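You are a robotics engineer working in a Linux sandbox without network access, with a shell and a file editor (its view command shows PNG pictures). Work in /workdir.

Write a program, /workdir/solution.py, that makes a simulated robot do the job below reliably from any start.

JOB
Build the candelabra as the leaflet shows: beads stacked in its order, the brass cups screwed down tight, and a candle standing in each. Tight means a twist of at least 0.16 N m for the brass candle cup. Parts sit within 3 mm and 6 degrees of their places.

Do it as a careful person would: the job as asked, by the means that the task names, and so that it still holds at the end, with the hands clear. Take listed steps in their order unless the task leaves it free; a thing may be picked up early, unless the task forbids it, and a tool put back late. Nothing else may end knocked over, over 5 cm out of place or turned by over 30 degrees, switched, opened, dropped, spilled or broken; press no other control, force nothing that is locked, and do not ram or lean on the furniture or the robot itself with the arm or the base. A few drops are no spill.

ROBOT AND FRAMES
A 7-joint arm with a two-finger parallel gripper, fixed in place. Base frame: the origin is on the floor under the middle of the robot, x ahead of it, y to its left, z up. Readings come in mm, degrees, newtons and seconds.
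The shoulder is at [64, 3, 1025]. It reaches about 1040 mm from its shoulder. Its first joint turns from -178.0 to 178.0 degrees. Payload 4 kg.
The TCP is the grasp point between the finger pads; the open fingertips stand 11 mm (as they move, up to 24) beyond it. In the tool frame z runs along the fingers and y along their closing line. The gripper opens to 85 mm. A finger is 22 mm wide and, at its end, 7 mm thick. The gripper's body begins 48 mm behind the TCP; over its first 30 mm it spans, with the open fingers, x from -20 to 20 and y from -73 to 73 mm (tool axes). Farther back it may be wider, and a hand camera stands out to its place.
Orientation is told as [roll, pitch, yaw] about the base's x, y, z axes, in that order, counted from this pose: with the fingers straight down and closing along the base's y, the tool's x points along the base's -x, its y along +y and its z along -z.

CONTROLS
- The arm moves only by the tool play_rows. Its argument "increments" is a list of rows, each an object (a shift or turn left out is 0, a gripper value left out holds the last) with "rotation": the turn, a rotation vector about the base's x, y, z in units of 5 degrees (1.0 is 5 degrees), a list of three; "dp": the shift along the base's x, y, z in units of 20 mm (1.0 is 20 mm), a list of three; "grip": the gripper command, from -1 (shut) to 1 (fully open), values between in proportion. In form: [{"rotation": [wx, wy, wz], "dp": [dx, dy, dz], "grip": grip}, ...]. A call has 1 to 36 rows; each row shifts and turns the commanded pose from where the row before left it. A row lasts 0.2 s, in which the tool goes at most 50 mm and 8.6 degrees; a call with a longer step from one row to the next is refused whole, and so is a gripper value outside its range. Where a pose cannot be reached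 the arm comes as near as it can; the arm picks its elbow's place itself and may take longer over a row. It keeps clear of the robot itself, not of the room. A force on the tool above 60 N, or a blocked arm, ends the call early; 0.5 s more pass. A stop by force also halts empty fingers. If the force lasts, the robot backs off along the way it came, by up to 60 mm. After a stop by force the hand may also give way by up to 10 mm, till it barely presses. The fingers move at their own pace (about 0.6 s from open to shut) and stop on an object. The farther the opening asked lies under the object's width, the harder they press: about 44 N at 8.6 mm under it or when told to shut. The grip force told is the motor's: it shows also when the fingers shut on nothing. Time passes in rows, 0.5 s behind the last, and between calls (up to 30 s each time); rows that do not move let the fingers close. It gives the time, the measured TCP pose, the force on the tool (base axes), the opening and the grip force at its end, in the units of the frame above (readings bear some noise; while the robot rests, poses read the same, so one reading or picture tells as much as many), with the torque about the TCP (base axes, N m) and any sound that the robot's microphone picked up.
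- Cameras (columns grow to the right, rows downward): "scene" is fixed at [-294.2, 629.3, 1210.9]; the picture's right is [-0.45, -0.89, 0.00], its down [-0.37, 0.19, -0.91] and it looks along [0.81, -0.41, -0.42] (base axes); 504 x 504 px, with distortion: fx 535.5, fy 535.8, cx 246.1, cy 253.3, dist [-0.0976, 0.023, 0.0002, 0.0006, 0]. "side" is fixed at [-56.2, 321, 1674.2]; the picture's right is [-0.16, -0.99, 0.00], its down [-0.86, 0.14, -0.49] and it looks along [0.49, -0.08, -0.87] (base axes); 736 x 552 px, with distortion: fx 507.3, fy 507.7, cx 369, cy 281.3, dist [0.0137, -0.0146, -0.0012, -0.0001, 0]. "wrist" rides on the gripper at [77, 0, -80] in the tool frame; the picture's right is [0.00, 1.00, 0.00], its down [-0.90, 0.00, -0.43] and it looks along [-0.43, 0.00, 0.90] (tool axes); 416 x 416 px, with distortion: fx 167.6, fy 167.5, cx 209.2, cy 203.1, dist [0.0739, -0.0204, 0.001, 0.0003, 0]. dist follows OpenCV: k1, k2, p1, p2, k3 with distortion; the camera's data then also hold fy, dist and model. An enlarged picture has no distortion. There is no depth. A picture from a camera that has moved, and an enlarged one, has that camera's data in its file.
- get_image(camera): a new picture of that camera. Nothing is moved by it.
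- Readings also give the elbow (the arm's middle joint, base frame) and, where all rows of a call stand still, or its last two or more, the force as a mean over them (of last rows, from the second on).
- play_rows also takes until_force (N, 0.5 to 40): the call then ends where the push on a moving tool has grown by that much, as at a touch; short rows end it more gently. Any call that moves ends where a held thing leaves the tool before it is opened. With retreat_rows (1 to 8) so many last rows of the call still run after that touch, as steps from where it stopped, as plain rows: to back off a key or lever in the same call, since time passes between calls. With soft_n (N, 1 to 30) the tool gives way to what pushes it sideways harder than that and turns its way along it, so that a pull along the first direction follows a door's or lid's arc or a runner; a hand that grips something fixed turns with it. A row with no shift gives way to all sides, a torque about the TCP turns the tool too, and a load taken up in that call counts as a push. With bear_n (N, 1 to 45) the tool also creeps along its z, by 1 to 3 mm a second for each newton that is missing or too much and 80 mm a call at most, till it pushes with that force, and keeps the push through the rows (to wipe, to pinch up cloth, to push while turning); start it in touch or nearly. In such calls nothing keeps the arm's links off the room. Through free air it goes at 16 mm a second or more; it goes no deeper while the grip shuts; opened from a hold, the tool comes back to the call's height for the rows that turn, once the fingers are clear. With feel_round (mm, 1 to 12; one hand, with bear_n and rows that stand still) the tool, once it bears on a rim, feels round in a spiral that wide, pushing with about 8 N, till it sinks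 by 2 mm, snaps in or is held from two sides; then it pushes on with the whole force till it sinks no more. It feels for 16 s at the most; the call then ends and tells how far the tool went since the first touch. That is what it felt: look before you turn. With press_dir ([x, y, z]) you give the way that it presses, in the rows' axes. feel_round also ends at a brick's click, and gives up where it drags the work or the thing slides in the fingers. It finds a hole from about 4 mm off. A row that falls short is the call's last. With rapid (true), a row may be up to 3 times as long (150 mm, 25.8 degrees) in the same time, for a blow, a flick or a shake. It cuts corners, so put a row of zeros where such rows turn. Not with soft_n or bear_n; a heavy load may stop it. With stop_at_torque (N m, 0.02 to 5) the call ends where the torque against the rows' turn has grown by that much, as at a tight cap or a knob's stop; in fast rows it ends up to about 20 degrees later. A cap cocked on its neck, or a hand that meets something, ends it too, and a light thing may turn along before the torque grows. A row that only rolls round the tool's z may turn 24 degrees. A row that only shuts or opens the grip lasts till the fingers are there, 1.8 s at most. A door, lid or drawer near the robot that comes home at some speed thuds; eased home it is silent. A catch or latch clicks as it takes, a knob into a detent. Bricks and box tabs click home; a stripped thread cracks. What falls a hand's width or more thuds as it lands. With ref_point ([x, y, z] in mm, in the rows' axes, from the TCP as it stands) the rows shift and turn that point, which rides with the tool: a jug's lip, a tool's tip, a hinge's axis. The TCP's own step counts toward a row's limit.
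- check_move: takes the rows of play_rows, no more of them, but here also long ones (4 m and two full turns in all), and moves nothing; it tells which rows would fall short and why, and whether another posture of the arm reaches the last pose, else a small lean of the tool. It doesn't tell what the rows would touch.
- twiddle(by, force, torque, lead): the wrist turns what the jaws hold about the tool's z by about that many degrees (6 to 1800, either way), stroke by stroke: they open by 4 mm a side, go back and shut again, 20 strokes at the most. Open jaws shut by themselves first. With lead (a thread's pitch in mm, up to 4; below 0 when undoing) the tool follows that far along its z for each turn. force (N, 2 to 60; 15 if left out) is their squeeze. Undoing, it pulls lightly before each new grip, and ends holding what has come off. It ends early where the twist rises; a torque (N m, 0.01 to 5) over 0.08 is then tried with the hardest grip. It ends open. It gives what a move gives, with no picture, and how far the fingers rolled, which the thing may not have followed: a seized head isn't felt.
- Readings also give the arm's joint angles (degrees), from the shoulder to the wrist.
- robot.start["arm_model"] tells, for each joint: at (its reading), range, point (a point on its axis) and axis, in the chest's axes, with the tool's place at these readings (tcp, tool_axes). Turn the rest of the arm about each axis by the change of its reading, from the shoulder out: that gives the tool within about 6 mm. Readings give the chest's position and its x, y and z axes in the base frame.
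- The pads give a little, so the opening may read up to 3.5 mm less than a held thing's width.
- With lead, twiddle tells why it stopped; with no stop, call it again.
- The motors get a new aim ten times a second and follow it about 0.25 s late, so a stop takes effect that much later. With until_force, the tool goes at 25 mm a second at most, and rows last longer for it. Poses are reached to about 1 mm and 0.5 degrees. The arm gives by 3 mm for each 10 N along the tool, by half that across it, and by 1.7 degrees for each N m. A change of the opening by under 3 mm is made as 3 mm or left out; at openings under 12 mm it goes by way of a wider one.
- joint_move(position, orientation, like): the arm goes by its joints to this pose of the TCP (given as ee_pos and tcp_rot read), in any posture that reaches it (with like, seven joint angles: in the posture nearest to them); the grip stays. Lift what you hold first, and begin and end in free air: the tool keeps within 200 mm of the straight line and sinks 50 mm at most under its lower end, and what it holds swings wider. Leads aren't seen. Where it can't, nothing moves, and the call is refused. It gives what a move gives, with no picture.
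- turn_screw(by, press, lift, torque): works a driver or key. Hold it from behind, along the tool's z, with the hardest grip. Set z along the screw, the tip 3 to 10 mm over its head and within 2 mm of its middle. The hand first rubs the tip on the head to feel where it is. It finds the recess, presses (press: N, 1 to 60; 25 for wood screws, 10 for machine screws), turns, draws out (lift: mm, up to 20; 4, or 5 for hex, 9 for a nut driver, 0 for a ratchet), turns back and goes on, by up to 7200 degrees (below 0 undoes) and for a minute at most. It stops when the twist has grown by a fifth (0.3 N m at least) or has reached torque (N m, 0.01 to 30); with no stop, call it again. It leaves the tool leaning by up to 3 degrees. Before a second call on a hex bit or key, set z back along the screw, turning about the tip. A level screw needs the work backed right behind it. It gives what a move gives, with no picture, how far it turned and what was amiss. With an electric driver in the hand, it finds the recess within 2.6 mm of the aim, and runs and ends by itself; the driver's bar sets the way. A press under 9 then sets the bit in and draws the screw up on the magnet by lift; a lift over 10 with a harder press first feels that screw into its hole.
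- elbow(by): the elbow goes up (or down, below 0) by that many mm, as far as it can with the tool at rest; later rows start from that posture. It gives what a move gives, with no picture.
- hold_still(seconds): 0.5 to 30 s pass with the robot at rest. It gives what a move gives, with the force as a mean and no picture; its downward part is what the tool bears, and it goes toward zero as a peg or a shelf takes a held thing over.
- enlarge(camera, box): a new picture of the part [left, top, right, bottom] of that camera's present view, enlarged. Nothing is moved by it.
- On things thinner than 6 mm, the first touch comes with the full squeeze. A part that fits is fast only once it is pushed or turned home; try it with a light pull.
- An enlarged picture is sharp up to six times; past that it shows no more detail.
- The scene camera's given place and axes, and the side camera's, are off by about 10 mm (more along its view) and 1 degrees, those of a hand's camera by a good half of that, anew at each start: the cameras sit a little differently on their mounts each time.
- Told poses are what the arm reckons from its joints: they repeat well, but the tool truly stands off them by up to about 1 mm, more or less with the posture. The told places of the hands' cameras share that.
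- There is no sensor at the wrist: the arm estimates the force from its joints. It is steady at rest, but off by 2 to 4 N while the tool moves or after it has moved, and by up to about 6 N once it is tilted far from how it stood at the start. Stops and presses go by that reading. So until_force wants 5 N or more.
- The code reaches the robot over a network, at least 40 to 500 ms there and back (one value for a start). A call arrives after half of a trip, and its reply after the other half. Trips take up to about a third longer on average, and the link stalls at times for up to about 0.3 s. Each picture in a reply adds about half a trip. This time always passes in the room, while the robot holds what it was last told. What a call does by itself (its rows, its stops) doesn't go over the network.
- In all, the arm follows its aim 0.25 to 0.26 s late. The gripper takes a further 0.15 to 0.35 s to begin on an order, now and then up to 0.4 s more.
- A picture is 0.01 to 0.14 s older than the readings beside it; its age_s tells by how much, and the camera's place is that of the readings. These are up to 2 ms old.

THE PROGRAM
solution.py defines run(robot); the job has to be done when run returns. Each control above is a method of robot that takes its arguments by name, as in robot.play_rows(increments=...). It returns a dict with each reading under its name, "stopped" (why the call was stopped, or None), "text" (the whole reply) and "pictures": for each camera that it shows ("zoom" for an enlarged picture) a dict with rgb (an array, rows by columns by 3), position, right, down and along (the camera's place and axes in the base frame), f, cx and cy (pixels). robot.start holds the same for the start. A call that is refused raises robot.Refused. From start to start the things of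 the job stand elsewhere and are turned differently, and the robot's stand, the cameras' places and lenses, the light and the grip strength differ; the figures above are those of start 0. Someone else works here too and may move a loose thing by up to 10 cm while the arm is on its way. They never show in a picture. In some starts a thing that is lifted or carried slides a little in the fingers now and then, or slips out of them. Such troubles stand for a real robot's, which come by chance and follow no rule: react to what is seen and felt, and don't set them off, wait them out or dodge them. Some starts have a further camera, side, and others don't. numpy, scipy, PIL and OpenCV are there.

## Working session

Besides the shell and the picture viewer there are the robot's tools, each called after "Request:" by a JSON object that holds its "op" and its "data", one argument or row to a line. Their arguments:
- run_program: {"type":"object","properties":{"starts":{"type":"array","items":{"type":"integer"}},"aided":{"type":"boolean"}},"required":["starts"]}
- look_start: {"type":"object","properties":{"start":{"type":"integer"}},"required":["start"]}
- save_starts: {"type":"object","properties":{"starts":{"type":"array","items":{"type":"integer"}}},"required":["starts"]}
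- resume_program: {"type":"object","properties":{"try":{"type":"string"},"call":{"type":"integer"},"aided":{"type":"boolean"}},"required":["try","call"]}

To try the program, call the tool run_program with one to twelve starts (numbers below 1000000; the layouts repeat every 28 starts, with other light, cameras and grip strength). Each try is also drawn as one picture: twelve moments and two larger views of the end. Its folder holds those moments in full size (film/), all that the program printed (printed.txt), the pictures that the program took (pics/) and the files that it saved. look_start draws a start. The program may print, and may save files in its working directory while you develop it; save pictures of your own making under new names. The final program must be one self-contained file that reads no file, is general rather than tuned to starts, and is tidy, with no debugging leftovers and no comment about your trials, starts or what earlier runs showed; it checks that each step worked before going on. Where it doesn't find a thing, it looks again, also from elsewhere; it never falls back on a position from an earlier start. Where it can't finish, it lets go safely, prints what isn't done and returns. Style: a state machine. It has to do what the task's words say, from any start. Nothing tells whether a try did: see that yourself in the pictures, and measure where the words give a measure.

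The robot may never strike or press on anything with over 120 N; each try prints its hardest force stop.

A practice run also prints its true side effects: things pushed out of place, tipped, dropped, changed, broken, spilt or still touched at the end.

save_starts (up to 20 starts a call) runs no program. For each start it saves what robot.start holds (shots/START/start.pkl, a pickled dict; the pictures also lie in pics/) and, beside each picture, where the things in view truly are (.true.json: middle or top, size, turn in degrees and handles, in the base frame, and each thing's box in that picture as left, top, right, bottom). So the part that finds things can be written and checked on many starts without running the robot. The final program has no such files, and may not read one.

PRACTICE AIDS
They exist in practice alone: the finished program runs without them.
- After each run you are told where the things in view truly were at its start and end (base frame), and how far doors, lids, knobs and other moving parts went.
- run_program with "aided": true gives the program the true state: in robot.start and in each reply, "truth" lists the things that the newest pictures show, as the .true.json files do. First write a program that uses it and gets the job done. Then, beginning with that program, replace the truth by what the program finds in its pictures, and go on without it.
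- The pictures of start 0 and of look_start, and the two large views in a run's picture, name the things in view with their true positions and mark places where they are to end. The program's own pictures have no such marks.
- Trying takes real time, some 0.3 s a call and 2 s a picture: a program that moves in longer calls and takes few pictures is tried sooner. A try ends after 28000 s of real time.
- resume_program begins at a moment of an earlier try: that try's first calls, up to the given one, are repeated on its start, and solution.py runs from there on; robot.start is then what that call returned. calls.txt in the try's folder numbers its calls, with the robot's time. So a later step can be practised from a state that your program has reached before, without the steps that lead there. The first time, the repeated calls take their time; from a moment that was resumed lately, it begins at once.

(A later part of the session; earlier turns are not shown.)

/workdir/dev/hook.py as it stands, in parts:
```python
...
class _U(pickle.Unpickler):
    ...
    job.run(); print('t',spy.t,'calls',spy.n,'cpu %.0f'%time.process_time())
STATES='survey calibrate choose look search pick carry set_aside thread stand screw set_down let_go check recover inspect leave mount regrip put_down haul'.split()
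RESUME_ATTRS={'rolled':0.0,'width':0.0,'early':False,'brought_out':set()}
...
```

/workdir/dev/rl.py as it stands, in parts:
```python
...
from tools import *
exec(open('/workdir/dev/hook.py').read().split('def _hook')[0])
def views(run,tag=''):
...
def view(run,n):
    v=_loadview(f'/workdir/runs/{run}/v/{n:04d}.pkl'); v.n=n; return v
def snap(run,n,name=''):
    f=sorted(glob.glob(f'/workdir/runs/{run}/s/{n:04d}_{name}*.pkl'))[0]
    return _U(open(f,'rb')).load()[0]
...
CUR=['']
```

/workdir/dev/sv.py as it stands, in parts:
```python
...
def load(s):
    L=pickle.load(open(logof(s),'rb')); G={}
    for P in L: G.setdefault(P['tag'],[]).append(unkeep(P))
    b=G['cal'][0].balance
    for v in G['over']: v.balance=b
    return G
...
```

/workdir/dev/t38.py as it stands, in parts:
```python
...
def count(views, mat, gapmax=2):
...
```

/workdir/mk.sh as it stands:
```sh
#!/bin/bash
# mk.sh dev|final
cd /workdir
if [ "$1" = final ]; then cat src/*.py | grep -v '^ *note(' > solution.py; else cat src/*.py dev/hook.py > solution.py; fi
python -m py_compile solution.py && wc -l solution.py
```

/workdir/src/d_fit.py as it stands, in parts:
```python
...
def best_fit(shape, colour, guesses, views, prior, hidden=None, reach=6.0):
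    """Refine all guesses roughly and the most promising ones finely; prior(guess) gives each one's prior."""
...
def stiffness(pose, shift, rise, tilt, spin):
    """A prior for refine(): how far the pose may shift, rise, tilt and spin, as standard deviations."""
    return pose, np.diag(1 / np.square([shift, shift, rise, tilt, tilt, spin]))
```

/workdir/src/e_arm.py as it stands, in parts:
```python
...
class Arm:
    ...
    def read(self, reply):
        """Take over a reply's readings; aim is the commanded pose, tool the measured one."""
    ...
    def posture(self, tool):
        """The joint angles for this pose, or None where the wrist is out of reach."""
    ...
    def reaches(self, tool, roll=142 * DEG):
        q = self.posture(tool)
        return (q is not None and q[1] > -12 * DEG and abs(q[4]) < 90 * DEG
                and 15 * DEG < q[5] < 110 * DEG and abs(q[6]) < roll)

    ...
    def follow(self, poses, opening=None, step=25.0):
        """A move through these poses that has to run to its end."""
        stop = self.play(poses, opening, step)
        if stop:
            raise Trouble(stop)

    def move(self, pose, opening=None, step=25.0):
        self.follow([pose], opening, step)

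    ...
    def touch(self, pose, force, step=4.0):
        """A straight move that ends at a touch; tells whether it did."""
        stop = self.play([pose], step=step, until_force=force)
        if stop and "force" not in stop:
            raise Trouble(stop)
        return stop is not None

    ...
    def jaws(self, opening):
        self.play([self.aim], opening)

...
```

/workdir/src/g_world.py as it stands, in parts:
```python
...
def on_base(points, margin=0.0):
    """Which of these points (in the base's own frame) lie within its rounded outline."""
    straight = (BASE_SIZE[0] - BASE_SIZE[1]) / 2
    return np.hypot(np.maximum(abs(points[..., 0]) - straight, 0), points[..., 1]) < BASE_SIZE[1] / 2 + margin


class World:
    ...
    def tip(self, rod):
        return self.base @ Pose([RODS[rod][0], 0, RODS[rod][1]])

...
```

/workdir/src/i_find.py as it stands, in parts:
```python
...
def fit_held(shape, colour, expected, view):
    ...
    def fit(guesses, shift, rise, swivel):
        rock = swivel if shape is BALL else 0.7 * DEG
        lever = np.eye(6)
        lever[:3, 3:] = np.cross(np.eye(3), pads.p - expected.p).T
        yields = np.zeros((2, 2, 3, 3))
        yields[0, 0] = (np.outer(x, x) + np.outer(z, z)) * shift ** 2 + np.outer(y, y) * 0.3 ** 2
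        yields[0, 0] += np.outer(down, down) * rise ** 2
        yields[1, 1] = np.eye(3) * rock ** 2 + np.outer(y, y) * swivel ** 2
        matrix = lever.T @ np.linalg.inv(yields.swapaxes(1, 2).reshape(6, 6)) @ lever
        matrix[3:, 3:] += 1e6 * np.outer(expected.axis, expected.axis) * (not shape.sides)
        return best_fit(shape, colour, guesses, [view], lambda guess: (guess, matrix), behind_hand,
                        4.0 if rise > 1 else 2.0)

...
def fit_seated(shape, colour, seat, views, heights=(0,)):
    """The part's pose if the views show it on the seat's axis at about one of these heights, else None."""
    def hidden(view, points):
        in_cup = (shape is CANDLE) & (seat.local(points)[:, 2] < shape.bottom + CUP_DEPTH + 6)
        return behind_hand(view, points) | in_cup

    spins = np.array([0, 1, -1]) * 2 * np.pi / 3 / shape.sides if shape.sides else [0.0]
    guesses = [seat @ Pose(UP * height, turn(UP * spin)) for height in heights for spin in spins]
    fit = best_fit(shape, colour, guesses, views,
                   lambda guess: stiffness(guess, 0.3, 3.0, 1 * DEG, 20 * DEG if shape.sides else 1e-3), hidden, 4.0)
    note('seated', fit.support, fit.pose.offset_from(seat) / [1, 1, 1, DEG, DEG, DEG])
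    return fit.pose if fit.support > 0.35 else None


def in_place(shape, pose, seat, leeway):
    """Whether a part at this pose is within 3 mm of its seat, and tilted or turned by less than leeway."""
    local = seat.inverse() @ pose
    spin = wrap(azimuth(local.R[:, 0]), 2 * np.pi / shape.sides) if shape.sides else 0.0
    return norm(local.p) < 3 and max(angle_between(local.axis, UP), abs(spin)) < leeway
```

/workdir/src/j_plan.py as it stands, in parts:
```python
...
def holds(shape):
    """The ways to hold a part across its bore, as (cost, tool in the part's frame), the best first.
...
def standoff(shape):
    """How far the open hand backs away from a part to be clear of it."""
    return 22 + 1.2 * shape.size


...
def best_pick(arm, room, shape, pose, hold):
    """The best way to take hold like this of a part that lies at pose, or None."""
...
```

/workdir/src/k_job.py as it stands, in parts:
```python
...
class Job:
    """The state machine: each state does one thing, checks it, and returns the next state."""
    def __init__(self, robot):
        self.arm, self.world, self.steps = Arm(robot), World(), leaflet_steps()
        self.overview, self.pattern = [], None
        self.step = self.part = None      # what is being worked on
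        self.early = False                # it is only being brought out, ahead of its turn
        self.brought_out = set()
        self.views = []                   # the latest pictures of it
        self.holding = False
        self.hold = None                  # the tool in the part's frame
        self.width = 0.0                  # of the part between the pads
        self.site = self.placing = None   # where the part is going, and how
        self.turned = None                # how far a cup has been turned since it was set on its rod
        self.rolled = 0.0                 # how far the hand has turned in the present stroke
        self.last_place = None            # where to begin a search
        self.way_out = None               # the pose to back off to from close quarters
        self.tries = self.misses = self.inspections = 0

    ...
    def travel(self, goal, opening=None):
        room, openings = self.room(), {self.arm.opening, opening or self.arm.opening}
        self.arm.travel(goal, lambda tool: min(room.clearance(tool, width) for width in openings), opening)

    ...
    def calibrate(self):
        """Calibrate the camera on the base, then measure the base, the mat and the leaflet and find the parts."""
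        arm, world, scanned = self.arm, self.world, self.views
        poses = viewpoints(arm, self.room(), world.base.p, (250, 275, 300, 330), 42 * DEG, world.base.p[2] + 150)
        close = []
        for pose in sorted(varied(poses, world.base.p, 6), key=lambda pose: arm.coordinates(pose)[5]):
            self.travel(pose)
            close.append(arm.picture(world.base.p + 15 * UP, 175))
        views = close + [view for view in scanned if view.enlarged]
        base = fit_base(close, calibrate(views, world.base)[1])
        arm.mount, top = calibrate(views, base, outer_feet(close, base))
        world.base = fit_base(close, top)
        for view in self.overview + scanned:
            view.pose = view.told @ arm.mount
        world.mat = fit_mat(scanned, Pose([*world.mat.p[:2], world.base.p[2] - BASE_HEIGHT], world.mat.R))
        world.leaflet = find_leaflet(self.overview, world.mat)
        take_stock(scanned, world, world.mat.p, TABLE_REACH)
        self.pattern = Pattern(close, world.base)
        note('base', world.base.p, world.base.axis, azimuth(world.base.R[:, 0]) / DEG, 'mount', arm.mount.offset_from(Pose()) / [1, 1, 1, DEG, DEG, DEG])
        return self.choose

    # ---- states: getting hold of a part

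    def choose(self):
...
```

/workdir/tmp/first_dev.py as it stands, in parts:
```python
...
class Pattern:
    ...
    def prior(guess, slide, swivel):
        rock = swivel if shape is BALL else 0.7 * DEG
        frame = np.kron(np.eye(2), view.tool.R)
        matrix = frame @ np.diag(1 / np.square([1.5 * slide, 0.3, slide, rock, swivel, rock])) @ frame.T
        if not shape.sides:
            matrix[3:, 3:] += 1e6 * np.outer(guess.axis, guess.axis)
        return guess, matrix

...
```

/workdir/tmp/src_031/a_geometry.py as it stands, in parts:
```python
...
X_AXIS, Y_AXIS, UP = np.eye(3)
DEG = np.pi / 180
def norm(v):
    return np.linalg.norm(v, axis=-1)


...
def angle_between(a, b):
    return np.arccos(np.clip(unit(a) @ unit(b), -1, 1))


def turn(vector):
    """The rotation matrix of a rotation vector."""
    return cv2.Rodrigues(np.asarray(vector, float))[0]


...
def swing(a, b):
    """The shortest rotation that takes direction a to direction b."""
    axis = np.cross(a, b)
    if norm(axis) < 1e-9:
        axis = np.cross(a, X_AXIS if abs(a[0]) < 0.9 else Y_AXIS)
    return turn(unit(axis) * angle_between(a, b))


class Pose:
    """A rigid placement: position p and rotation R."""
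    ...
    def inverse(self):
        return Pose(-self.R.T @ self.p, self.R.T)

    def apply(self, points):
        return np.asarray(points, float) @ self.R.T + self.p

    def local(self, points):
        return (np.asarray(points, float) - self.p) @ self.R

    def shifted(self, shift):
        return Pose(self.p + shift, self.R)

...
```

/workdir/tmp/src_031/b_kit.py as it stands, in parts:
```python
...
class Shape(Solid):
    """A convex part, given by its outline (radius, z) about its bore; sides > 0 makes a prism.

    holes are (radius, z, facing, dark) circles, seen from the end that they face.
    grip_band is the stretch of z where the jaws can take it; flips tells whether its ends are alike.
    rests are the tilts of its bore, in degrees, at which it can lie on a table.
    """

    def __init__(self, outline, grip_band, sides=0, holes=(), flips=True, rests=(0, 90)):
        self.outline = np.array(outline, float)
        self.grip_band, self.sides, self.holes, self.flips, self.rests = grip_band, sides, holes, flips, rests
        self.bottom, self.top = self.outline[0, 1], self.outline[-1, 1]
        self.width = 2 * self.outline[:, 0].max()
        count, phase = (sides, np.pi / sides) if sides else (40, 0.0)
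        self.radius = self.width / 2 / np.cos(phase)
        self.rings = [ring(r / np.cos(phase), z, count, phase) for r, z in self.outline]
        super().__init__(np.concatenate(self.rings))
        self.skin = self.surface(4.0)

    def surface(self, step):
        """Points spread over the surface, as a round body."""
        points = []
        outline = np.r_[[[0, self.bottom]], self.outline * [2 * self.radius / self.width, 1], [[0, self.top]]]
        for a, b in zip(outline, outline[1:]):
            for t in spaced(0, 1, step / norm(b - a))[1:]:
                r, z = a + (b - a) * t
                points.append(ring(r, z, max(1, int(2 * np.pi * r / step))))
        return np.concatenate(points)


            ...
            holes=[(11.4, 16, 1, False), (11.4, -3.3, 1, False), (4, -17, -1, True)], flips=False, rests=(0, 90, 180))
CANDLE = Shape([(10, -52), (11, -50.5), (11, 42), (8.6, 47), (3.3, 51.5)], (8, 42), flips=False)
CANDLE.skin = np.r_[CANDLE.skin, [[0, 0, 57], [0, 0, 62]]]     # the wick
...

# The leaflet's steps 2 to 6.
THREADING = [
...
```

```bash
cd /workdir; cat src/d_fit.py; grep -A6 "^--- check candle" runs/03[35]_*/log.txt | grep seated | sed 's/.*seated//' | head -100 | awk '{printf "%s | ", $0; if (NR%3==0) print ""}'
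```

```text
# ----------------------------------------------------------------------------- fitting shapes to edges

OUTLINE, BORE, CREASE = range(3)


@dataclass
class Fit:
    pose: Pose
    score: float      # evidence for this pose, to compare it with others
    support: float    # the share of the visible outline that lies on an edge of the right colour


def silhouette(corners, view, step):
    """Evenly spread points on the outline of a convex piece, and the outline's direction at each."""
    hull = corners[cv2.convexHull(view.project(corners).astype(np.float32), returnPoints=False)[:, 0]]
    hull = np.r_[hull, hull[:1]]
    run = np.r_[0, np.cumsum(norm(np.diff(view.project(hull), axis=0)))]
    count = int(np.clip(run[-1] / view.scale_at(corners.mean(0)) / step, 12, 200))
    at = (np.arange(count) + 0.5) * run[-1] / count
    i = np.searchsorted(run, at) - 1
    along = hull[i + 1] - hull[i]
    return hull[i] + along * ((at - run[i]) / (run[i + 1] - run[i]))[:, None], along


def model_edges(shape, pose, view, step, creases):
    """Points on the edges that the view should show: 3D points, outward pixel normals, kinds."""
    parts = [silhouette(pose.apply(piece), view, step) + (OUTLINE,) for piece in shape.pieces]
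    eye = pose.local(view.pose.p)
    for radius, z, facing, dark in shape.holes:
        sight = unit(eye - z * UP)
        if sight[2] * facing > 0.35:
            points = ring(radius, z, int(np.clip(2 * np.pi * radius / step * 1.5, 10, 60)))
            if dark and sight[2] * facing < 0.7:
                points = points[points[:, :2] @ sight[:2] < 0.4 * radius]
            if not dark:
                mouth = points + (eye - points) * (shape.top - z) / (eye[2] - z)
                points = points[norm(mouth[:, :2]) < radius + 1 - 2 * (z < 0)]
            along = np.cross(UP, points) * -np.sign(sight[2])
            parts.append((pose.apply(points), along @ pose.R.T, BORE if dark else CREASE))
    if creases:
        parts += [(pose.apply(p), a @ pose.R.T, CREASE) for p, a in prism_creases(shape, eye, step)]
    points = np.concatenate([p[0] for p in parts])
    tangents = unit(view.project(points + 0.01 * unit(np.concatenate([p[1] for p in parts]))) - view.project(points))
    kinds = np.concatenate([np.full(len(p[0]), p[2]) for p in parts])
    return points, tangents[:, ::-1] * [1, -1], kinds


def prism_creases(shape, eye, step):
    """The edges between those faces of a prism that both look toward the eye."""
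    lower, upper = (shape.rings[0] + shape.rings[1]) / 2, (shape.rings[-1] + shape.rings[-2]) / 2
    normals = ring(1, 0, shape.sides)
    seen = np.einsum("ij,ij->i", normals, unit(eye - normals * shape.width / 2)) > 0.12
    rim = upper if eye[2] > 0 else lower
    lines = [(rim[k - 1], rim[k]) for k in range(shape.sides) if seen[k] and abs(eye[2]) > shape.top + 10]
    lines += [(lower[k - 1], upper[k - 1]) for k in range(shape.sides) if seen[k] and seen[k - 1]]
    for a, b in lines:
        t = spaced(0.12, 0.88, step / norm(b - a))[:, None]
        yield a + (b - a) * t, np.tile(b - a, (len(t), 1))


def edge_responses(view, colour, pixels, normals, kinds, offsets):
    """How much each place along each normal looks like the edge that is sought there."""
    padded = np.pad(offsets, 4, "reflect", reflect_type="odd")
    spots = pixels[:, None] + normals[:, None] * padded[:, None]
    rgb, like = sample(view.smooth(), spots), sample(view.likeness(colour), spots)
    grey = rgb.mean(-1)
    contrast = norm(rgb[:, 5:-3] - rgb[:, 3:-5]) / (grey[:, 5:-3] + grey[:, 3:-5] + 0.3)

    def sides(x):
        return (x[:, :-8] + x[:, 1:-7] + x[:, 2:-6]) / 3, (x[:, 8:] + x[:, 7:-1] + x[:, 6:-2]) / 3

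    (like_in, like_out), (grey_in, grey_out) = sides(like), sides(grey)
    pale = colour in ("white", "wax")
    outline = like_in * (1 - like_out * (0.35 if pale else 0.6 if colour == "gold" else 0.9))
    bore = ramp(grey_in / (grey_out + 0.02), 0.92, 0.6) * (0.3 + 0.7 * like_out)
    gate = np.choose(kinds[:, None], [outline, bore, 0.7 * np.minimum(like_in, like_out)])
    return gate * contrast / (contrast + (0.03 if pale else 0.08)), contrast


def edge_terms(shape, colour, pose, view, reach, hidden):
    """Per edge point: its miss in mm, its weight, its derivative by the pose, and how well it sits."""
    step = 2.0 if reach < 2 else 4.0
    points, normals, kinds = model_edges(shape, pose, view, step, colour == "white" and shape.sides)
    pixels = view.project(points)
    keep = view.inside(pixels, 5)
    if hidden:
        keep &= ~hidden(view, points)
    if keep.sum() < 4:
        return None
    points, normals, kinds, pixels = points[keep], normals[keep], kinds[keep], pixels[keep]
    scale = view.scale_at(pose.p)
    pitch = max(1.0, reach * scale / 14)
    half = int(np.ceil(reach * scale / pitch)) + 1
    offsets = np.arange(-half, half + 1) * pitch
    response, contrast = edge_responses(view, colour, pixels, normals, kinds, offsets)
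    peaks = (contrast[:, 1:-1] >= contrast[:, :-2]) & (contrast[:, 1:-1] >= contrast[:, 2:])
    response = response[:, 1:-1] * peaks
    best = np.argmax(response * np.exp(-0.5 * (offsets[1:-1] / (reach * scale)) ** 2), 1)
    rows = np.arange(len(best))
    a, b, c = (contrast[rows, best + k] for k in range(3))
    miss = (offsets[best + 1] + pitch * np.clip(0.5 * (c - a) / (2 * b - a - c + 1e-9), -0.5, 0.5)) / scale
    strength = response[rows, best]
    local = view.pose.local(points)
    slope = np.c_[normals, -np.einsum("ij,ij->i", normals, local[:, :2] / local[:, 2:])] @ view.pose.R.T
    slope *= (view.focal[0] / scale / local[:, 2])[:, None]
    jacobian = np.c_[slope, np.cross(points - pose.p, slope)]
    tolerance = max(0.3 * reach, 0.6 / scale)
    weight = step * strength / (1 + (miss / tolerance) ** 2)
    sits = strength * np.exp(-0.5 * (miss / (1.5 * tolerance)) ** 2)
    return miss, weight, jacobian, sits, kinds, step


def refine(shape, colour, pose, views, reaches, prior=None, hidden=None):
    """Slide the shape onto the pictures' edges, searching as far as each reach in turn.

    prior is (pose, 6 x 6 stiffness); hidden(view, points) tells which points can't be seen.
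    """
    damping = np.diag([0.3] * 3 + [0.6 * shape.size ** 2] * 3)
    score = support = 0.0
    for reach in reaches:
        terms = [t for t in (edge_terms(shape, colour, pose, v, reach, hidden) for v in views) if t]
        if not terms:
            return Fit(pose, -np.inf, 0.0)
        miss, weight, jacobian, sits, kinds = (np.concatenate(x) for x in list(zip(*terms))[:5])
        normal = jacobian.T @ (jacobian * weight[:, None]) + damping * min(1.0, reach / 3)
        pull = jacobian.T @ (weight * miss)
        if prior:
            normal = normal + prior[1]
            pull = pull - prior[1] @ pose.offset_from(prior[0])
        pose = pose.nudged(np.linalg.solve(normal, pull))
        support = np.mean(ramp(sits[kinds == OUTLINE], 0.1, 0.4)) if (kinds == OUTLINE).any() else 0.0
        score = terms[0][5] * np.sum((sits - 0.2) * np.choose(kinds, [1.0, 1.5, 0.7])) / len(views)
    return Fit(pose, score, support)


def best_fit(shape, colour, guesses, views, prior, hidden=None, reach=6.0):
    """Refine all guesses roughly and the most promising ones finely; prior(guess) gives each one's prior."""
    rough = [(refine(shape, colour, guess, views, (reach, reach, 4, 3, 2, 2), prior(guess), hidden), guess)
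             for guess in guesses]
    rough.sort(key=lambda pair: -pair[0].score)
    fine = [refine(shape, colour, fit.pose, views, (2, 1.5, 1.5, 1, 1, 0.8, 0.8), prior(guess), hidden)
            for fit, guess in rough[:4]]
    return max(fine, key=lambda fit: fit.score)


def stiffness(pose, shift, rise, tilt, spin):
    """A prior for refine(): how far the pose may shift, rise, tilt and spin, as standard deviations."""
    return pose, np.diag(1 / np.square([shift, shift, rise, tilt, tilt, spin]))
 0.79 [ 0.18 -0.19  2.12  0.32  0.   -0.  ] |  0.96 [-0.04  0.13  1.62 -0.17 -0.24 -0.  ] |  0.94 [ 0.05 -0.06  1.73  0.17 -0.12 -0.  ] | 
 0.91 [-0.03  0.06  1.64  0.13 -0.12  0.  ] |  0.98 [ 0.01  0.09  1.08 -0.22 -0.07  0.  ] |  1.0 [ 0.03 -0.05  1.65  0.14 -0.14  0.  ] | 
 0.97 [ 0.06 -0.08  1.61  0.03 -0.03  0.  ] |  0.84 [-0.05  0.15  0.38 -0.14 -0.01  0.  ] |  0.9 [ 0.08 -0.15  1.09  0.19  0.05 -0.  ] | 
 0.98 [ 0.08 -0.12  1.14  0.16 -0.02  0.  ] |  0.99 [ 0.01 -0.    1.54  0.07 -0.17 -0.  ] |  1.0 [ 0.02 -0.12  1.59  0.19 -0.29 -0.  ] | 
 0.65 [ 0.14 -0.22  0.84  0.21  0.06  0.  ] |  0.97 [ 0.01 -0.01  1.41  0.06 -0.1   0.  ] |  0.86 [ 0.04 -0.15  1.25  0.18 -0.11  0.  ] | 
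 0.93 [ 0.05 -0.05  1.94  0.27 -0.12  0.  ] |  0.95 [ 0.07 -0.29  0.67  0.42 -0.04  0.  ] |  0.95 [ 0.18 -0.32  0.85  0.62  0.22  0.  ] | 
 0.88 [-0.03  0.04  1.27  0.08 -0.14 -0.  ] |  0.96 [ 0.08 -0.12  1.14  0.18  0.01  0.  ] |  0.95 [-0.02  0.01  1.23  0.07 -0.16 -0.  ] | 
 0.8 [ 0.09 -0.17  1.38  0.25 -0.04 -0.  ] |  0.98 [ 0.04 -0.15  1.77  0.27 -0.13  0.  ] |  0.95 [ 0.15 -0.29  1.86  0.73  0.13  0.  ] | 
 0.95 [ 0.07 -0.06  1.03  0.17 -0.05  0.  ] |  1.0 [-0.01 -0.03  1.61  0.14 -0.2  -0.  ] |  1.0 [ 0.03 -0.04  0.93  0.13 -0.02 -0.  ] | 
 0.57 [ 0.27  0.16 -6.59 -1.36  2.19 -0.  ] |  0.93 [ 0.47  0.69  0.55 -2.4   4.27 -0.  ] |  0.45 [ 0.22  0.2  -6.19 -1.7   1.77  0.  ] | 
 0.72 [ 0.3   0.76 -4.44 -1.95  2.29 -0.  ] |  0.0 [ 0.   -0.    0.    0.02  0.02 -0.  ] |  0.03 [-0.   -0.07 -1.96  0.53  0.    0.  ] | 
 0.8 [ 0.19  0.44  0.05 -0.82  1.53 -0.  ] |  0.98 [-0.08  0.18  0.42 -0.14 -0.07  0.  ] |  0.96 [ 0.05 -0.07  1.57  0.29 -0.13 -0.  ] | 
 0.97 [ 0.06 -0.06  0.95  0.14 -0.04  0.  ] |  0.64 [ 0.15 -0.28  0.08  0.24  0.11 -0.  ] |  0.9 [ 0.07 -0.02  0.24 -0.04  0.19  0.  ] | 
 0.9 [-0.09  0.2   1.05 -0.13 -0.12  0.  ] |  0.84 [ 0.03 -0.02  1.27  0.12 -0.03  0.  ] |  0.85 [ 0.09 -0.11  1.38  0.18 -0.   -0.  ] | 
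 0.86 [ 0.19 -0.32  1.07  0.41  0.04 -0.  ] |  0.92 [ 0.15 -0.19  1.65  0.29  0.08 -0.  ] |  0.96 [ 0.04 -0.06  1.72  0.27 -0.12 -0.  ] | 
 0.97 [ 0.17 -0.24  1.25  0.4   0.19  0.  ] |  0.91 [ 0.08 -0.2   1.47  0.26 -0.13 -0.  ] |  0.82 [ 0.    0.05  1.76 -0.1  -0.1   0.  ] | 
 0.95 [-0.03  0.09  1.37  0.02 -0.11 -0.  ] |  0.95 [-0.13  0.16  1.14 -0.02 -0.25 -0.  ] |  0.88 [-0.13  0.08  1.23  0.13 -0.17  0.  ] | 
 0.95 [ 0.17 -0.19  0.62  0.42  0.27  0.  ] |  0.95 [-0.02  0.18  1.43 -0.08 -0.27  0.  ] |  0.93 [ 0.03  0.17  1.62 -0.09 -0.23 -0.  ] | 
 0.97 [-0.   -0.19  1.42  0.16 -0.22  0.  ] |  0.95 [-0.15  0.17  1.59 -0.19 -0.3   0.  ] |  0.96 [ 0.02 -0.    1.72  0.03 -0.16 -0.  ] | 
 0.94 [-0.08  0.12  1.85 -0.05 -0.27 -0.  ] |  0.95 [ 0.05 -0.12  1.91  0.23 -0.2  -0.  ] |  0.92 [ 0.04 -0.02  1.24  0.18 -0.02  0.  ] | 
 0.91 [ 0.1  -0.08  0.84  0.15  0.1   0.  ] |  1.0 [ 0.01 -0.05  1.42  0.15 -0.14  0.  ] |  0.9 [ 0.06 -0.04  0.78  0.15  0.03  0.  ] | 
 0.92 [ 0.06 -0.06  0.72  0.23  0.02  0.  ] |  1.0 [ 0.18 -0.28  2.    0.5   0.11  0.  ] |  0.92 [ 0.02 -0.    1.66  0.22 -0.06 -0.  ] | 
 1.0 [ 0.16 -0.22  1.69  0.44  0.06  0.  ] |  0.98 [ 0.19 -0.22  0.28  0.33  0.38  0.  ] |  0.99 [-0.01  0.08  1.04 -0.13 -0.13  0.  ] | 
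 0.94 [-0.04 -0.08  2.12  0.32 -0.4  -0.  ] | 
```

```bash
cd /workdir; python - <<'E'
def sub(f,a,b):
    s=open(f).read(); assert s.count(a)==1,(f,a,s.count(a)); open(f,'w').write(s.replace(a,b))
s=open('src/d_fit.py').read()
s+='''

def pivoted(pose, matrix, pivot):
    """The prior for a pose that turns about this point of its own axis, where it has this stiffness."""
    lever = np.eye(6)
    lever[:3, 3:] = np.cross(np.eye(3), pose.axis * pivot).T
    return pose, lever.T @ matrix @ lever
'''
open('src/d_fit.py','w').write(s)
sub('src/i_find.py','''        lever = np.eye(6)
        lever[:3, 3:] = np.cross(np.eye(3), pads.p - expected.p).T
''','')
sub('src/i_find.py','''        matrix = lever.T @ np.linalg.inv(yields.swapaxes(1, 2).reshape(6, 6)) @ lever
''','''        _, matrix = pivoted(expected, np.linalg.inv(yields.swapaxes(1, 2).reshape(6, 6)), np.mean(shape.grip_band))
''')
sub('src/i_find.py','''    spins = np.array([0, 1, -1]) * 2 * np.pi / 3 / shape.sides if shape.sides else [0.0]
    guesses = [seat @ Pose(UP * height, turn(UP * spin)) for height in heights for spin in spins]
    fit = best_fit(shape, colour, guesses, views,
                   lambda guess: stiffness(guess, 0.3, 3.0, 1 * DEG, 20 * DEG if shape.sides else 1e-3), hidden, 4.0)
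''','''    def prior(guess):
        return pivoted(*stiffness(guess, 0.3, 3.0, 1 * DEG, 20 * DEG if shape.sides else 1e-3), shape.pivot)

    spins = np.array([0, 1, -1]) * 2 * np.pi / 3 / shape.sides if shape.sides else [0.0]
    guesses = [seat @ Pose(UP * height, turn(UP * spin)) for height in heights for spin in spins]
    fit = best_fit(shape, colour, guesses, views, prior, hidden, 4.0)
''')
sub('src/i_find.py','''    return norm(local.p) < 3 and max(angle_between(local.axis, UP), abs(spin)) < leeway''',
'''    pivot = UP * shape.pivot
    return norm(local.apply(pivot) - pivot) < 3 and max(angle_between(local.axis, UP), abs(spin)) < leeway''')
sub('src/b_kit.py','''    rests are the tilts of its bore, in degrees, at which it can lie on a table.
    """

    def __init__(self, outline, grip_band, sides=0, holes=(), flips=True, rests=(0, 90)):
        self.outline = np.array(outline, float)
''','''    rests are the tilts of its bore, in degrees, at which it can lie on a table.
    pivot is the z about which it can rock once it is at its place.
    """

    def __init__(self, outline, grip_band, sides=0, holes=(), flips=True, rests=(0, 90), pivot=0.0):
        self.outline, self.pivot = np.array(outline, float), pivot
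''')
sub('src/b_kit.py','(8, 42), flips=False)','(8, 42), flips=False, pivot=-42.0)')
E
cat > dev/t42.py <<'E'
from rl import *
from rl import _U
import re
def note(*a): print('    ',*[np.round(x,2) if not isinstance(x,str) else x for x in a])
import tools; tools.note=note
for run in sys.argv[1:]:
    d='/workdir/runs/'+run; CUR[0]=d
    L=open(d+'/log.txt').read().split('--- ')
    for blk in L:
        m=re.match(r'(check candle|inspect).*call (\d+)',blk)
        if not m: continue
        job=snap(run,int(m[2]),m[1].split()[0])
        ns=[int(x) for x in re.findall(r'#(\d+) picture',blk)]
        vs=[view(run,n) for n in ns]
        print(run,blk.split('\n')[0],ns)
        for st in ([job.step] if job.step else job.steps[-3:]):
            seat=st.seat(job.world.base)
            for k in range(1,len(vs)+1):
                p=fit_seated(CANDLE,'wax',seat,vs[:k])
                if p: print('       in place',in_place(CANDLE,p,seat,4.5*DEG),p.p)
E
cd dev; python t42.py 036_start103 033_start75 035_start86
```

```text
036_start103 check candle on the short rod (call 1101, t 1865.2) [1102, 1104, 1106, 1109]
     seated 0.06 [-0.49  0.09  0.28 -0.11 -0.62  0.  ]
     seated 0.58 [ 0.74  1.31  4.05 -1.67  0.92  0.  ]
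       in place False [617.83 528.25 915.49]
     seated 0.81 [ 2.85  1.83 -0.16 -2.46  3.26 -0.  ]
       in place True [619.94 528.76 911.28]
     seated 0.85 [ 2.81  1.77 -0.08 -2.52  3.29  0.  ]
       in place True [619.9  528.71 911.36]
036_start103 check candle on the short rod (call 1131, t 1911.9) [1132, 1134, 1136, 1138]
     seated 0.08 [-0.36  0.21 -0.16 -0.27 -0.46  0.  ]
     seated 0.89 [ 2.41  1.79  0.05 -2.48  2.99  0.  ]
       in place True [619.76 528.87 911.39]
     seated 0.82 [ 2.68  1.81 -0.16 -2.48  3.02  0.  ]
       in place True [620.03 528.88 911.18]
     seated 0.82 [ 2.59  1.71 -0.13 -2.48  3.01  0.  ]
       in place True [619.94 528.78 911.21]
036_start103 check candle on the short rod (call 1163, t 1960.2) [1164, 1166, 1168]
     seated 0.04 [-0.1   0.26 -0.4  -0.33 -0.13 -0.  ]
     seated 0.83 [ 2.47  1.62  0.87 -2.22  3.08 -0.  ]
       in place True [619.42 528.71 912.17]
     seated 0.71 [ 2.77  1.65  0.41 -2.24  3.25 -0.  ]
       in place True [619.72 528.73 911.72]
036_start103 check candle on the medium rod (call 1212, t 2037.9) [1213, 1215, 1217, 1220]
     seated 0.6 [ 1.8   1.29 -0.23 -1.65  2.29 -0.  ]
       in place True [491.98 682.59 926.64]
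     seated 0.81 [ 1.83  1.26  0.39 -1.73  2.25 -0.  ]
       in place True [492.01 682.56 927.26]
     seated 0.85 [ 2.24  1.4  -0.45 -1.82  2.41  0.  ]
       in place True [492.42 682.7  926.42]
     seated 0.88 [ 2.23  1.43  0.   -1.86  2.34  0.  ]
       in place True [492.41 682.73 926.87]
036_start103 check candle on the tall rod (call 1239, t 2086.9) [1240]
     seated 0.68 [ 1.24  1.12  0.33 -1.44  1.58  0.  ]
       in place True [560.52 610.55 959.7 ]
036_start103 inspect None (call 1240, t 2086.9) [1242]
     seated 0.71 [ 0.63  2.12 -1.48 -2.71  0.81  0.  ]
       in place True [617.85 528.86 909.87]
     seated 0.93 [ 0.54  0.72  2.34 -0.93  0.67  0.  ]
       in place True [490.78 682.25 929.18]
     seated 0.73 [ 0.16  1.28  1.09 -1.54  0.21  0.  ]
       in place True [559.44 610.7  960.46]
033_start75 check candle on the short rod (call 836, t 1737.0) [837, 839, 842, 845]
     seated 1.0 [ 1.97  1.37  0.52 -1.75  2.51 -0.  ]
       in place True [618.29 527.27 911.95]
     seated 0.95 [ 1.96  1.37  0.45 -1.7   2.51 -0.  ]
       in place True [618.28 527.27 911.88]
     seated 0.95 [ 1.92  1.29 -0.2  -1.61  2.38 -0.  ]
       in place True [618.24 527.19 911.22]
     seated 0.9 [ 2.02  1.4   0.24 -1.69  2.47 -0.  ]
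       in place True [618.34 527.3  911.66]
033_start75 check candle on the medium rod (call 884, t 1850.9) [885, 887, 889]
     seated 0.74 [ 1.35  1.32 -1.59 -1.69  1.73 -0.  ]
       in place True [491.02 681.8  925.02]
     seated 0.87 [ 1.56  1.79  0.28 -2.07  1.98 -0.  ]
       in place True [491.23 682.26 926.89]
     seated 0.88 [ 1.51  1.76  0.09 -2.04  1.92 -0.  ]
       in place True [491.18 682.23 926.71]
033_start75 check candle on the tall rod (call 913, t 1917.8) [914, 916, 918, 920]
     seated 0.0 [-0.   -0.02 -0.02  0.03 -0.    0.  ]
     seated 0.07 [-0.06 -0.81 -2.09  1.02 -0.08 -0.  ]
     seated 0.05 [ 0.03 -0.75 -2.19  0.95  0.04 -0.  ]
     seated 0.02 [ 0.04 -0.68 -0.64  0.86  0.05 -0.  ]
033_start75 check candle on the tall rod (call 965, t 2032.2) [966]
     seated 0.94 [ 1.06  0.79  1.18 -0.81  1.36 -0.  ]
       in place True [558.48 608.74 960.18]
033_start75 inspect None (call 966, t 2032.2) [968, 971]
     seated 0.71 [ 0.96  2.66 -1.09 -3.1   1.2   0.  ]
       in place True [616.51 527.9  910.16]
     seated 0.86 [ 3.    2.45 -0.12 -2.9   3.54 -0.  ]
       in place False [618.54 527.69 911.13]
     seated 0.98 [ 1.33  0.93  4.98 -1.15  1.66 -0.  ]
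       in place False [489.96 681.06 931.11]
     seated 0.96 [ 3.07  2.8   0.22 -3.41  3.49  0.  ]
       in place False [491.7  682.94 926.36]
     seated 0.84 [ 0.22  0.71  2.11 -0.83  0.29  0.  ]
       in place True [557.64 608.66 961.12]
     seated 0.91 [ 1.64  0.86  0.3  -1.05  1.51 -0.  ]
       in place True [559.06 608.81 959.3 ]
035_start86 check candle on the short rod (call 576, t 1211.3) [577]
     seated 0.91 [-0.05 -0.3   1.22  0.29 -0.12 -0.  ]
       in place True [567.79 325.24 915.93]
035_start86 check candle on the medium rod (call 597, t 1248.3) [598]
     seated 0.82 [-0.01  0.07  1.78 -0.1  -0.03  0.  ]
       in place True [661.85 149.02 934.14]
035_start86 check candle on the tall rod (call 617, t 1282.0) [618]
     seated 0.94 [-0.06  0.08  1.39 -0.04 -0.06 -0.  ]
       in place True [614.53 237.2  965.95]
035_start86 inspect None (call 618, t 1282.0) [620]
     seated 0.64 [-0.47 -0.06  0.7   0.01 -0.23  0.  ]
       in place True [566.9  325.25 915.33]
     seated 0.97 [-0.23 -0.06  1.04  0.1  -0.19 -0.  ]
       in place True [661.42 148.85 933.53]
     seated 0.78 [-0.45  0.14  0.76 -0.16 -0.31 -0.  ]
       in place True [614.14 237.26 965.32]
```

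```bash
cd /workdir; python - <<'E'
def sub(f,a,b):
    s=open(f).read(); assert s.count(a)==1,(f,a,s.count(a)); open(f,'w').write(s.replace(a,b))
sub('src/b_kit.py','''# The leaflet's steps''','''ROD_END = Shape([(8, -10), (8, 10)], (-8, 8))     # with room round it

# The leaflet's steps''')
sub('src/k_job.py','''        return self.choose

    # ---- states: getting hold of a part
''','''        return self.level if angle_between(world.base.axis, UP) > 4 * DEG and not self.levelled else self.choose

    def level(self):
        """Lift a base that leans over the mat's edge by its middle rod, set it down flat farther in, and look anew."""
        arm, world, base, room = self.arm, self.world, self.world.base, self.room()
        flat = Pose(base.p + 9 * UP, swing(base.axis, UP) @ base.R)
        inward = flat.shifted(-30 * np.sign(world.mat.local(base.p)[1]) * world.mat.R[:, 1])
        handle = world.tip("tall") @ Pose(-14 * UP)
        grasps = (best_pick(arm, room, ROD_END, handle, hold) for _, hold in holds(ROD_END))
        grasp = next((grasp for grasp in grasps if grasp and all(
            arm.reaches(pose @ base.inverse() @ grasp.part @ grasp.hold) for pose in (flat, inward))), None)
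        if not grasp or any(part.pose and on_base(inward.local(part.pose.p), 30) for part in world.parts):
            return self.choose
        tool, self.levelled, self.pattern = grasp.part @ grasp.hold, True, None
        self.travel(tool.shifted(-tool.axis * standoff(ROD_END)), grasp.opening)
        try:
            if not arm.touch(tool, 9.0):
                arm.jaws(0.0)
                arm.follow([pose @ base.inverse() @ tool for pose in (flat, inward)], step=3.0)
                arm.touch(arm.aim.shifted(-15 * UP), 6.0, step=1.5)
        finally:
            arm.jaws(grasp.opening)
            arm.move(arm.aim.shifted(UP * standoff(ROD_END)))
        return self.survey

    # ---- states: getting hold of a part
''')
sub('src/k_job.py','''        self.overview, self.pattern = [], None
''','''        self.overview, self.pattern, self.levelled = [], None, False
''')
sub('dev/hook.py',"STATES='survey calibrate","STATES='survey level calibrate")
E
sed -n '/^def swing/,/^$/p' src/a_geometry.py
cat > dev/t43.py <<'E'
from rl import *
from rl import _U
for run in ('035_start103','033_start75'):
    d='/workdir/runs/'+run; CUR[0]=d
    job=_U(open(sorted(glob.glob(d+'/s/*choose*.pkl'))[0],'rb')).load()[0]
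    arm,world=job.arm,job.world; base=world.base; room=job.room()
    print(world.mat.local(base.p), world.mat.R.T@base.axis, (world.mat.R.T@base.R)[:,0], world.mat.p)
    flat = Pose(base.p + 9 * UP, swing(base.axis, UP) @ base.R)
    inward = flat.shifted(-30 * np.sign(world.mat.local(base.p)[1]) * world.mat.R[:, 1])
    handle = world.tip("tall") @ Pose(-14 * UP)
    n=0
    for c,hold in holds(ROD_END):
        g=best_pick(arm, room, ROD_END, handle, hold)
        if g:
            tool=g.part@g.hold
            print(round(c,2),round(g.cost,2),hold.p,hold.axis,g.opening,world.mat.R.T@tool.R[:,1],[arm.reaches(p@base.inverse()@tool) for p in (flat,inward)],np.degrees(arm.posture(tool)).round())
            n+=1
            if n>4: break
E
cd dev; python t43.py
```

```text
def swing(a, b):
    """The shortest rotation that takes direction a to direction b."""
    axis = np.cross(a, b)
    if norm(axis) < 1e-9:
        axis = np.cross(a, X_AXIS if abs(a[0]) < 0.9 else Y_AXIS)
    return turn(unit(axis) * angle_between(a, b))

[-119.39  175.34   32.  ] [0.01 0.19 0.98] [-0.99  0.12 -0.02] [494.   374.59 747.12]
1.77 1.36 [ 0.   -6.72 11.64] [-0.    0.5  -0.87] 32.0 [ 0.97  0.22 -0.05] [np.True_, np.True_] [48. 58.  0. 42. -7. 61. 12.]
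2.03 1.36 [ 0.   -8.07 13.98] [-0.    0.5  -0.87] 32.0 [ 0.97  0.22 -0.05] [np.True_, np.True_] [48. 58.  0. 42. -7. 61. 12.]
2.27 1.42 [ 0.   -8.64 10.3 ] [-0.    0.64 -0.77] 32.0 [ 0.97  0.22 -0.05] [np.True_, np.False_] [ 48.  51.   0.  62. -12.  39.  17.]
2.36 1.35 [  0.   -10.19   9.64] [-0.    0.5  -0.87] 32.0 [ 0.97  0.22 -0.05] [np.True_, np.True_] [48. 57.  0. 44. -7. 60. 12.]
2.39 1.42 [  0.   -10.38  12.37] [-0.    0.64 -0.77] 32.0 [ 0.97  0.22 -0.05] [np.True_, np.False_] [ 48.  50.   0.  62. -12.  39.  17.]
[-118.93  174.41   32.  ] [0.   0.19 0.98] [-0.99  0.12 -0.02] [494.83 375.66 747.2 ]
1.77 1.37 [ 0.   -6.72 11.64] [-0.    0.5  -0.87] 32.0 [ 0.97  0.23 -0.05] [np.True_, np.True_] [48. 58.  0. 42. -7. 61. 12.]
2.03 1.37 [ 0.   -8.07 13.98] [-0.    0.5  -0.87] 32.0 [ 0.97  0.23 -0.05] [np.True_, np.True_] [48. 58.  0. 42. -7. 61. 12.]
2.27 1.43 [ 0.   -8.64 10.3 ] [-0.    0.64 -0.77] 32.0 [ 0.97  0.23 -0.05] [np.True_, np.False_] [ 47.  51.   0.  62. -13.  39.  18.]
2.36 1.35 [  0.   -10.19   9.64] [-0.    0.5  -0.87] 32.0 [ 0.97  0.23 -0.05] [np.True_, np.True_] [48. 57.  0. 44. -7. 60. 13.]
2.39 1.43 [  0.   -10.38  12.37] [-0.    0.64 -0.77] 32.0 [ 0.97  0.23 -0.05] [np.True_, np.False_] [ 47.  51.   0.  62. -13.  39.  18.]
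```

```bash
cd /workdir; cat > dev/extra.py <<'E'
def choose(self): return None
Job.choose=choose
E
./mk.sh dev
```

```text
2290 solution.py
```

Request:
{"op": "run_program", "data": {
  "starts": [103,104,75,91]
}}

```text
start 103: the program ran to its end; ended at 192 s after 104 calls; force stops 0; side effects: none; picture: runs/037_start103/film.png
truly, at the start (base frame, mm): candelabra base middle [539.0, 589.0, 825.0], turned 129.0 degrees; teal cone bead middle [757.0, 303.0, 761.0], turned 20.0 degrees; yellow ball bead middle [786.0, 194.0, 763.0], turned 22.0 degrees; red disc bead middle [196.0, 449.0, 757.0], turned -7.0 degrees; purple hexagon bead middle [694.0, 194.0, 759.0], turned 6.0 degrees; pink ball bead middle [344.0, 505.0, 763.0], turned 8.0 degrees; green cube bead middle [660.0, 286.0, 762.0], turned -57.0 degrees; orange disc bead middle [247.0, 643.0, 757.0], turned -62.0 degrees; blue ball bead middle [308.0, 407.0, 763.0], turned 5.0 degrees; red cone bead middle [707.0, 78.0, 761.0], turned 96.0 degrees; yellow cube bead middle [113.0, 480.0, 755.0], turned 140.0 degrees; blue disc bead middle [457.0, 438.0, 757.0], turned -138.0 degrees; white hexagon bead middle [269.0, 346.0, 756.0], turned -59.0 degrees; candle middle [472.0, 276.0, 805.0], turned -45.0 degrees; candle middle [511.0, 237.0, 805.0], turned -45.0 degrees; candle middle [550.0, 198.0, 805.0], turned -45.0 degrees
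truly, at the end (base frame, mm): candelabra base middle [511.0, 561.0, 827.0], turned 137.0 degrees; teal cone bead middle [757.0, 303.0, 761.0], turned 20.0 degrees; yellow ball bead middle [786.0, 194.0, 763.0], turned 22.0 degrees; red disc bead middle [196.0, 449.0, 757.0], turned -7.0 degrees; purple hexagon bead middle [694.0, 194.0, 759.0], turned 6.0 degrees; pink ball bead middle [344.0, 505.0, 763.0], turned 8.0 degrees; green cube bead middle [660.0, 286.0, 762.0], turned -57.0 degrees; orange disc bead middle [247.0, 643.0, 757.0], turned -62.0 degrees; blue ball bead middle [308.0, 407.0, 763.0], turned 5.0 degrees; red cone bead middle [707.0, 78.0, 761.0], turned 96.0 degrees; yellow cube bead middle [113.0, 480.0, 755.0], turned 140.0 degrees; blue disc bead middle [457.0, 438.0, 757.0], turned -137.0 degrees; white hexagon bead middle [269.0, 346.0, 756.0], turned -59.0 degrees; candle middle [472.0, 276.0, 805.0], turned -45.0 degrees; candle middle [511.0, 237.0, 805.0], turned -45.0 degrees; candle middle [550.0, 198.0, 805.0], turned -45.0 degrees
Not done: teal cone on the short rod, purple hexagon on the tall rod, red cone on the medium rod, yellow ball on the short rod, pink ball on the tall rod, yellow cube on the medium rod, red disc on the short rod, green cube on the tall rod, blue disc on the medium rod, orange disc on the tall rod, white hexagon on the medium rod, blue ball on the tall rod, cup on the short rod, cup on the medium rod, cup on the tall rod, candle on the short rod, candle on the medium rod, candle on the tall rod
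t 191.9 calls 104 cpu 69

start 104: the program ran to its end; ended at 70 s after 51 calls; force stops 0; side effects: none; picture: runs/037_start104/film.png
truly, at the start (base frame, mm): candelabra base middle [582.0, 392.0, 827.0], turned -45.0 degrees; teal cone bead middle [764.0, 181.0, 761.0], turned -131.0 degrees; yellow ball bead middle [629.0, 234.0, 763.0], turned -61.0 degrees; red disc bead middle [289.0, 630.0, 757.0], turned 14.0 degrees; purple hexagon bead middle [776.0, 281.0, 759.0], turned -111.0 degrees; pink ball bead middle [438.0, 227.0, 763.0], turned -38.0 degrees; green cube bead middle [697.0, -77.0, 757.0], turned 108.0 degrees; orange disc bead middle [393.0, 638.0, 757.0], turned -126.0 degrees; blue ball bead middle [362.0, 315.0, 763.0], turned 125.0 degrees; red cone bead middle [713.0, -2.0, 761.0], turned -151.0 degrees; yellow cube bead middle [168.0, 562.0, 758.0], turned 34.0 degrees; blue disc bead middle [593.0, 76.0, 757.0], turned 120.0 degrees; white hexagon bead middle [182.0, 451.0, 759.0], turned 2.0 degrees; candle middle [508.0, 240.0, 805.0], turned -45.0 degrees; candle middle [547.0, 202.0, 805.0], turned -45.0 degrees; candle middle [585.0, 163.0, 805.0], turned -45.0 degrees
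truly, at the end (base frame, mm): candelabra base middle [582.0, 392.0, 827.0], turned -45.0 degrees; teal cone bead middle [764.0, 181.0, 761.0], turned -131.0 degrees; yellow ball bead middle [629.0, 234.0, 763.0], turned -61.0 degrees; red disc bead middle [289.0, 630.0, 757.0], turned 14.0 degrees; purple hexagon bead middle [776.0, 281.0, 759.0], turned -111.0 degrees; pink ball bead middle [438.0, 227.0, 763.0], turned -38.0 degrees; green cube bead middle [697.0, -77.0, 757.0], turned 108.0 degrees; orange disc bead middle [393.0, 638.0, 757.0], turned -126.0 degrees; blue ball bead middle [362.0, 315.0, 763.0], turned 125.0 degrees; red cone bead middle [713.0, -2.0, 761.0], turned -151.0 degrees; yellow cube bead middle [168.0, 562.0, 758.0], turned 34.0 degrees; blue disc bead middle [593.0, 76.0, 757.0], turned 120.0 degrees; white hexagon bead middle [182.0, 451.0, 759.0], turned 2.0 degrees; candle middle [508.0, 240.0, 805.0], turned -45.0 degrees; candle middle [547.0, 202.0, 805.0], turned -45.0 degrees; candle middle [585.0, 163.0, 805.0], turned -45.0 degrees
Not done: teal cone on the short rod, purple hexagon on the tall rod, red cone on the medium rod, yellow ball on the short rod, pink ball on the tall rod, yellow cube on the medium rod, red disc on the short rod, green cube on the tall rod, blue disc on the medium rod, orange disc on the tall rod, white hexagon on the medium rod, blue ball on the tall rod, cup on the short rod, cup on the medium rod, cup on the tall rod, candle on the short rod, candle on the medium rod, candle on the tall rod
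t 69.3 calls 51 cpu 31

start 75: the program ran to its end; ended at 206 s after 102 calls; force stops 0; side effects: none; picture: runs/037_start75/film.png
truly, at the start (base frame, mm): candelabra base middle [539.0, 589.0, 825.0], turned 129.0 degrees; teal cone bead middle [757.0, 303.0, 761.0], turned 20.0 degrees; yellow ball bead middle [786.0, 194.0, 763.0], turned 22.0 degrees; red disc bead middle [196.0, 449.0, 757.0], turned -7.0 degrees; purple hexagon bead middle [694.0, 194.0, 759.0], turned 6.0 degrees; pink ball bead middle [344.0, 505.0, 763.0], turned 8.0 degrees; green cube bead middle [660.0, 286.0, 762.0], turned -57.0 degrees; orange disc bead middle [247.0, 643.0, 757.0], turned -62.0 degrees; blue ball bead middle [308.0, 407.0, 763.0], turned 5.0 degrees; red cone bead middle [707.0, 78.0, 761.0], turned 96.0 degrees; yellow cube bead middle [113.0, 480.0, 755.0], turned 140.0 degrees; blue disc bead middle [457.0, 438.0, 757.0], turned -137.0 degrees; white hexagon bead middle [269.0, 346.0, 756.0], turned -59.0 degrees; candle middle [472.0, 276.0, 805.0], turned -45.0 degrees; candle middle [511.0, 237.0, 805.0], turned -45.0 degrees; candle middle [550.0, 198.0, 805.0], turned -45.0 degrees
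truly, at the end (base frame, mm): candelabra base middle [515.0, 564.0, 827.0], turned 134.0 degrees; teal cone bead middle [757.0, 303.0, 761.0], turned 20.0 degrees; yellow ball bead middle [786.0, 194.0, 763.0], turned 22.0 degrees; red disc bead middle [196.0, 449.0, 757.0], turned -7.0 degrees; purple hexagon bead middle [694.0, 194.0, 759.0], turned 6.0 degrees; pink ball bead middle [344.0, 505.0, 763.0], turned 8.0 degrees; green cube bead middle [660.0, 286.0, 762.0], turned -57.0 degrees; orange disc bead middle [247.0, 643.0, 757.0], turned -62.0 degrees; blue ball bead middle [308.0, 407.0, 763.0], turned 5.0 degrees; red cone bead middle [707.0, 78.0, 761.0], turned 96.0 degrees; yellow cube bead middle [113.0, 480.0, 755.0], turned 140.0 degrees; blue disc bead middle [457.0, 438.0, 757.0], turned -137.0 degrees; white hexagon bead middle [269.0, 346.0, 756.0], turned -59.0 degrees; candle middle [472.0, 276.0, 805.0], turned -45.0 degrees; candle middle [511.0, 237.0, 805.0], turned -45.0 degrees; candle middle [550.0, 198.0, 805.0], turned -45.0 degrees
Not done: teal cone on the short rod, purple hexagon on the tall rod, red cone on the medium rod, yellow ball on the short rod, pink ball on the tall rod, yellow cube on the medium rod, red disc on the short rod, green cube on the tall rod, blue disc on the medium rod, orange disc on the tall rod, white hexagon on the medium rod, blue ball on the tall rod, cup on the short rod, cup on the medium rod, cup on the tall rod, candle on the short rod, candle on the medium rod, candle on the tall rod
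t 205.2 calls 102 cpu 63

start 91: the program ran to its end; ended at 74 s after 48 calls; force stops 0; side effects: none; picture: runs/037_start91/film.png
truly, at the start (base frame, mm): candelabra base middle [651.0, -32.0, 827.0], turned -90.0 degrees; teal cone bead middle [545.0, -140.0, 761.0], turned -175.0 degrees; yellow ball bead middle [730.0, -228.0, 763.0], turned 18.0 degrees; red disc bead middle [581.0, 189.0, 757.0], turned -50.0 degrees; purple hexagon bead middle [645.0, -390.0, 759.0], turned 71.0 degrees; pink ball bead middle [744.0, -29.0, 763.0], turned -91.0 degrees; green cube bead middle [432.0, -428.0, 762.0], turned -14.0 degrees; orange disc bead middle [658.0, 267.0, 757.0], turned 86.0 degrees; blue ball bead middle [653.0, 183.0, 763.0], turned -155.0 degrees; red cone bead middle [526.0, -374.0, 761.0], turned 100.0 degrees; yellow cube bead middle [567.0, 97.0, 762.0], turned 158.0 degrees; blue disc bead middle [469.0, -298.0, 757.0], turned 107.0 degrees; white hexagon bead middle [633.0, 381.0, 755.0], turned -73.0 degrees; candle middle [491.0, -87.0, 805.0], turned -90.0 degrees; candle middle [491.0, -142.0, 805.0], turned -90.0 degrees; candle middle [491.0, -197.0, 805.0], turned -90.0 degrees
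truly, at the end (base frame, mm): candelabra base middle [651.0, -32.0, 827.0], turned -90.0 degrees; teal cone bead middle [545.0, -140.0, 761.0], turned -175.0 degrees; yellow ball bead middle [730.0, -228.0, 763.0], turned 18.0 degrees; red disc bead middle [581.0, 189.0, 757.0], turned -50.0 degrees; purple hexagon bead middle [645.0, -390.0, 759.0], turned 71.0 degrees; pink ball bead middle [744.0, -29.0, 763.0], turned -91.0 degrees; green cube bead middle [432.0, -428.0, 762.0], turned -14.0 degrees; orange disc bead middle [658.0, 267.0, 757.0], turned 86.0 degrees; blue ball bead middle [653.0, 183.0, 763.0], turned -155.0 degrees; red cone bead middle [526.0, -374.0, 761.0], turned 100.0 degrees; yellow cube bead middle [567.0, 97.0, 762.0], turned 158.0 degrees; blue disc bead middle [469.0, -298.0, 757.0], turned 107.0 degrees; white hexagon bead middle [633.0, 381.0, 755.0], turned -73.0 degrees; candle middle [491.0, -87.0, 805.0], turned -90.0 degrees; candle middle [491.0, -142.0, 805.0], turned -90.0 degrees; candle middle [491.0, -197.0, 805.0], turned -90.0 degrees
Not done: teal cone on the short rod, purple hexagon on the tall rod, red cone on the medium rod, yellow ball on the short rod, pink ball on the tall rod, yellow cube on the medium rod, red disc on the short rod, green cube on the tall rod, blue disc on the medium rod, orange disc on the tall rod, white hexagon on the medium rod, blue ball on the tall rod, cup on the short rod, cup on the medium rod, cup on the tall rod, candle on the short rod, candle on the medium rod, candle on the tall rod
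t 73.0 calls 48 cpu 34
```

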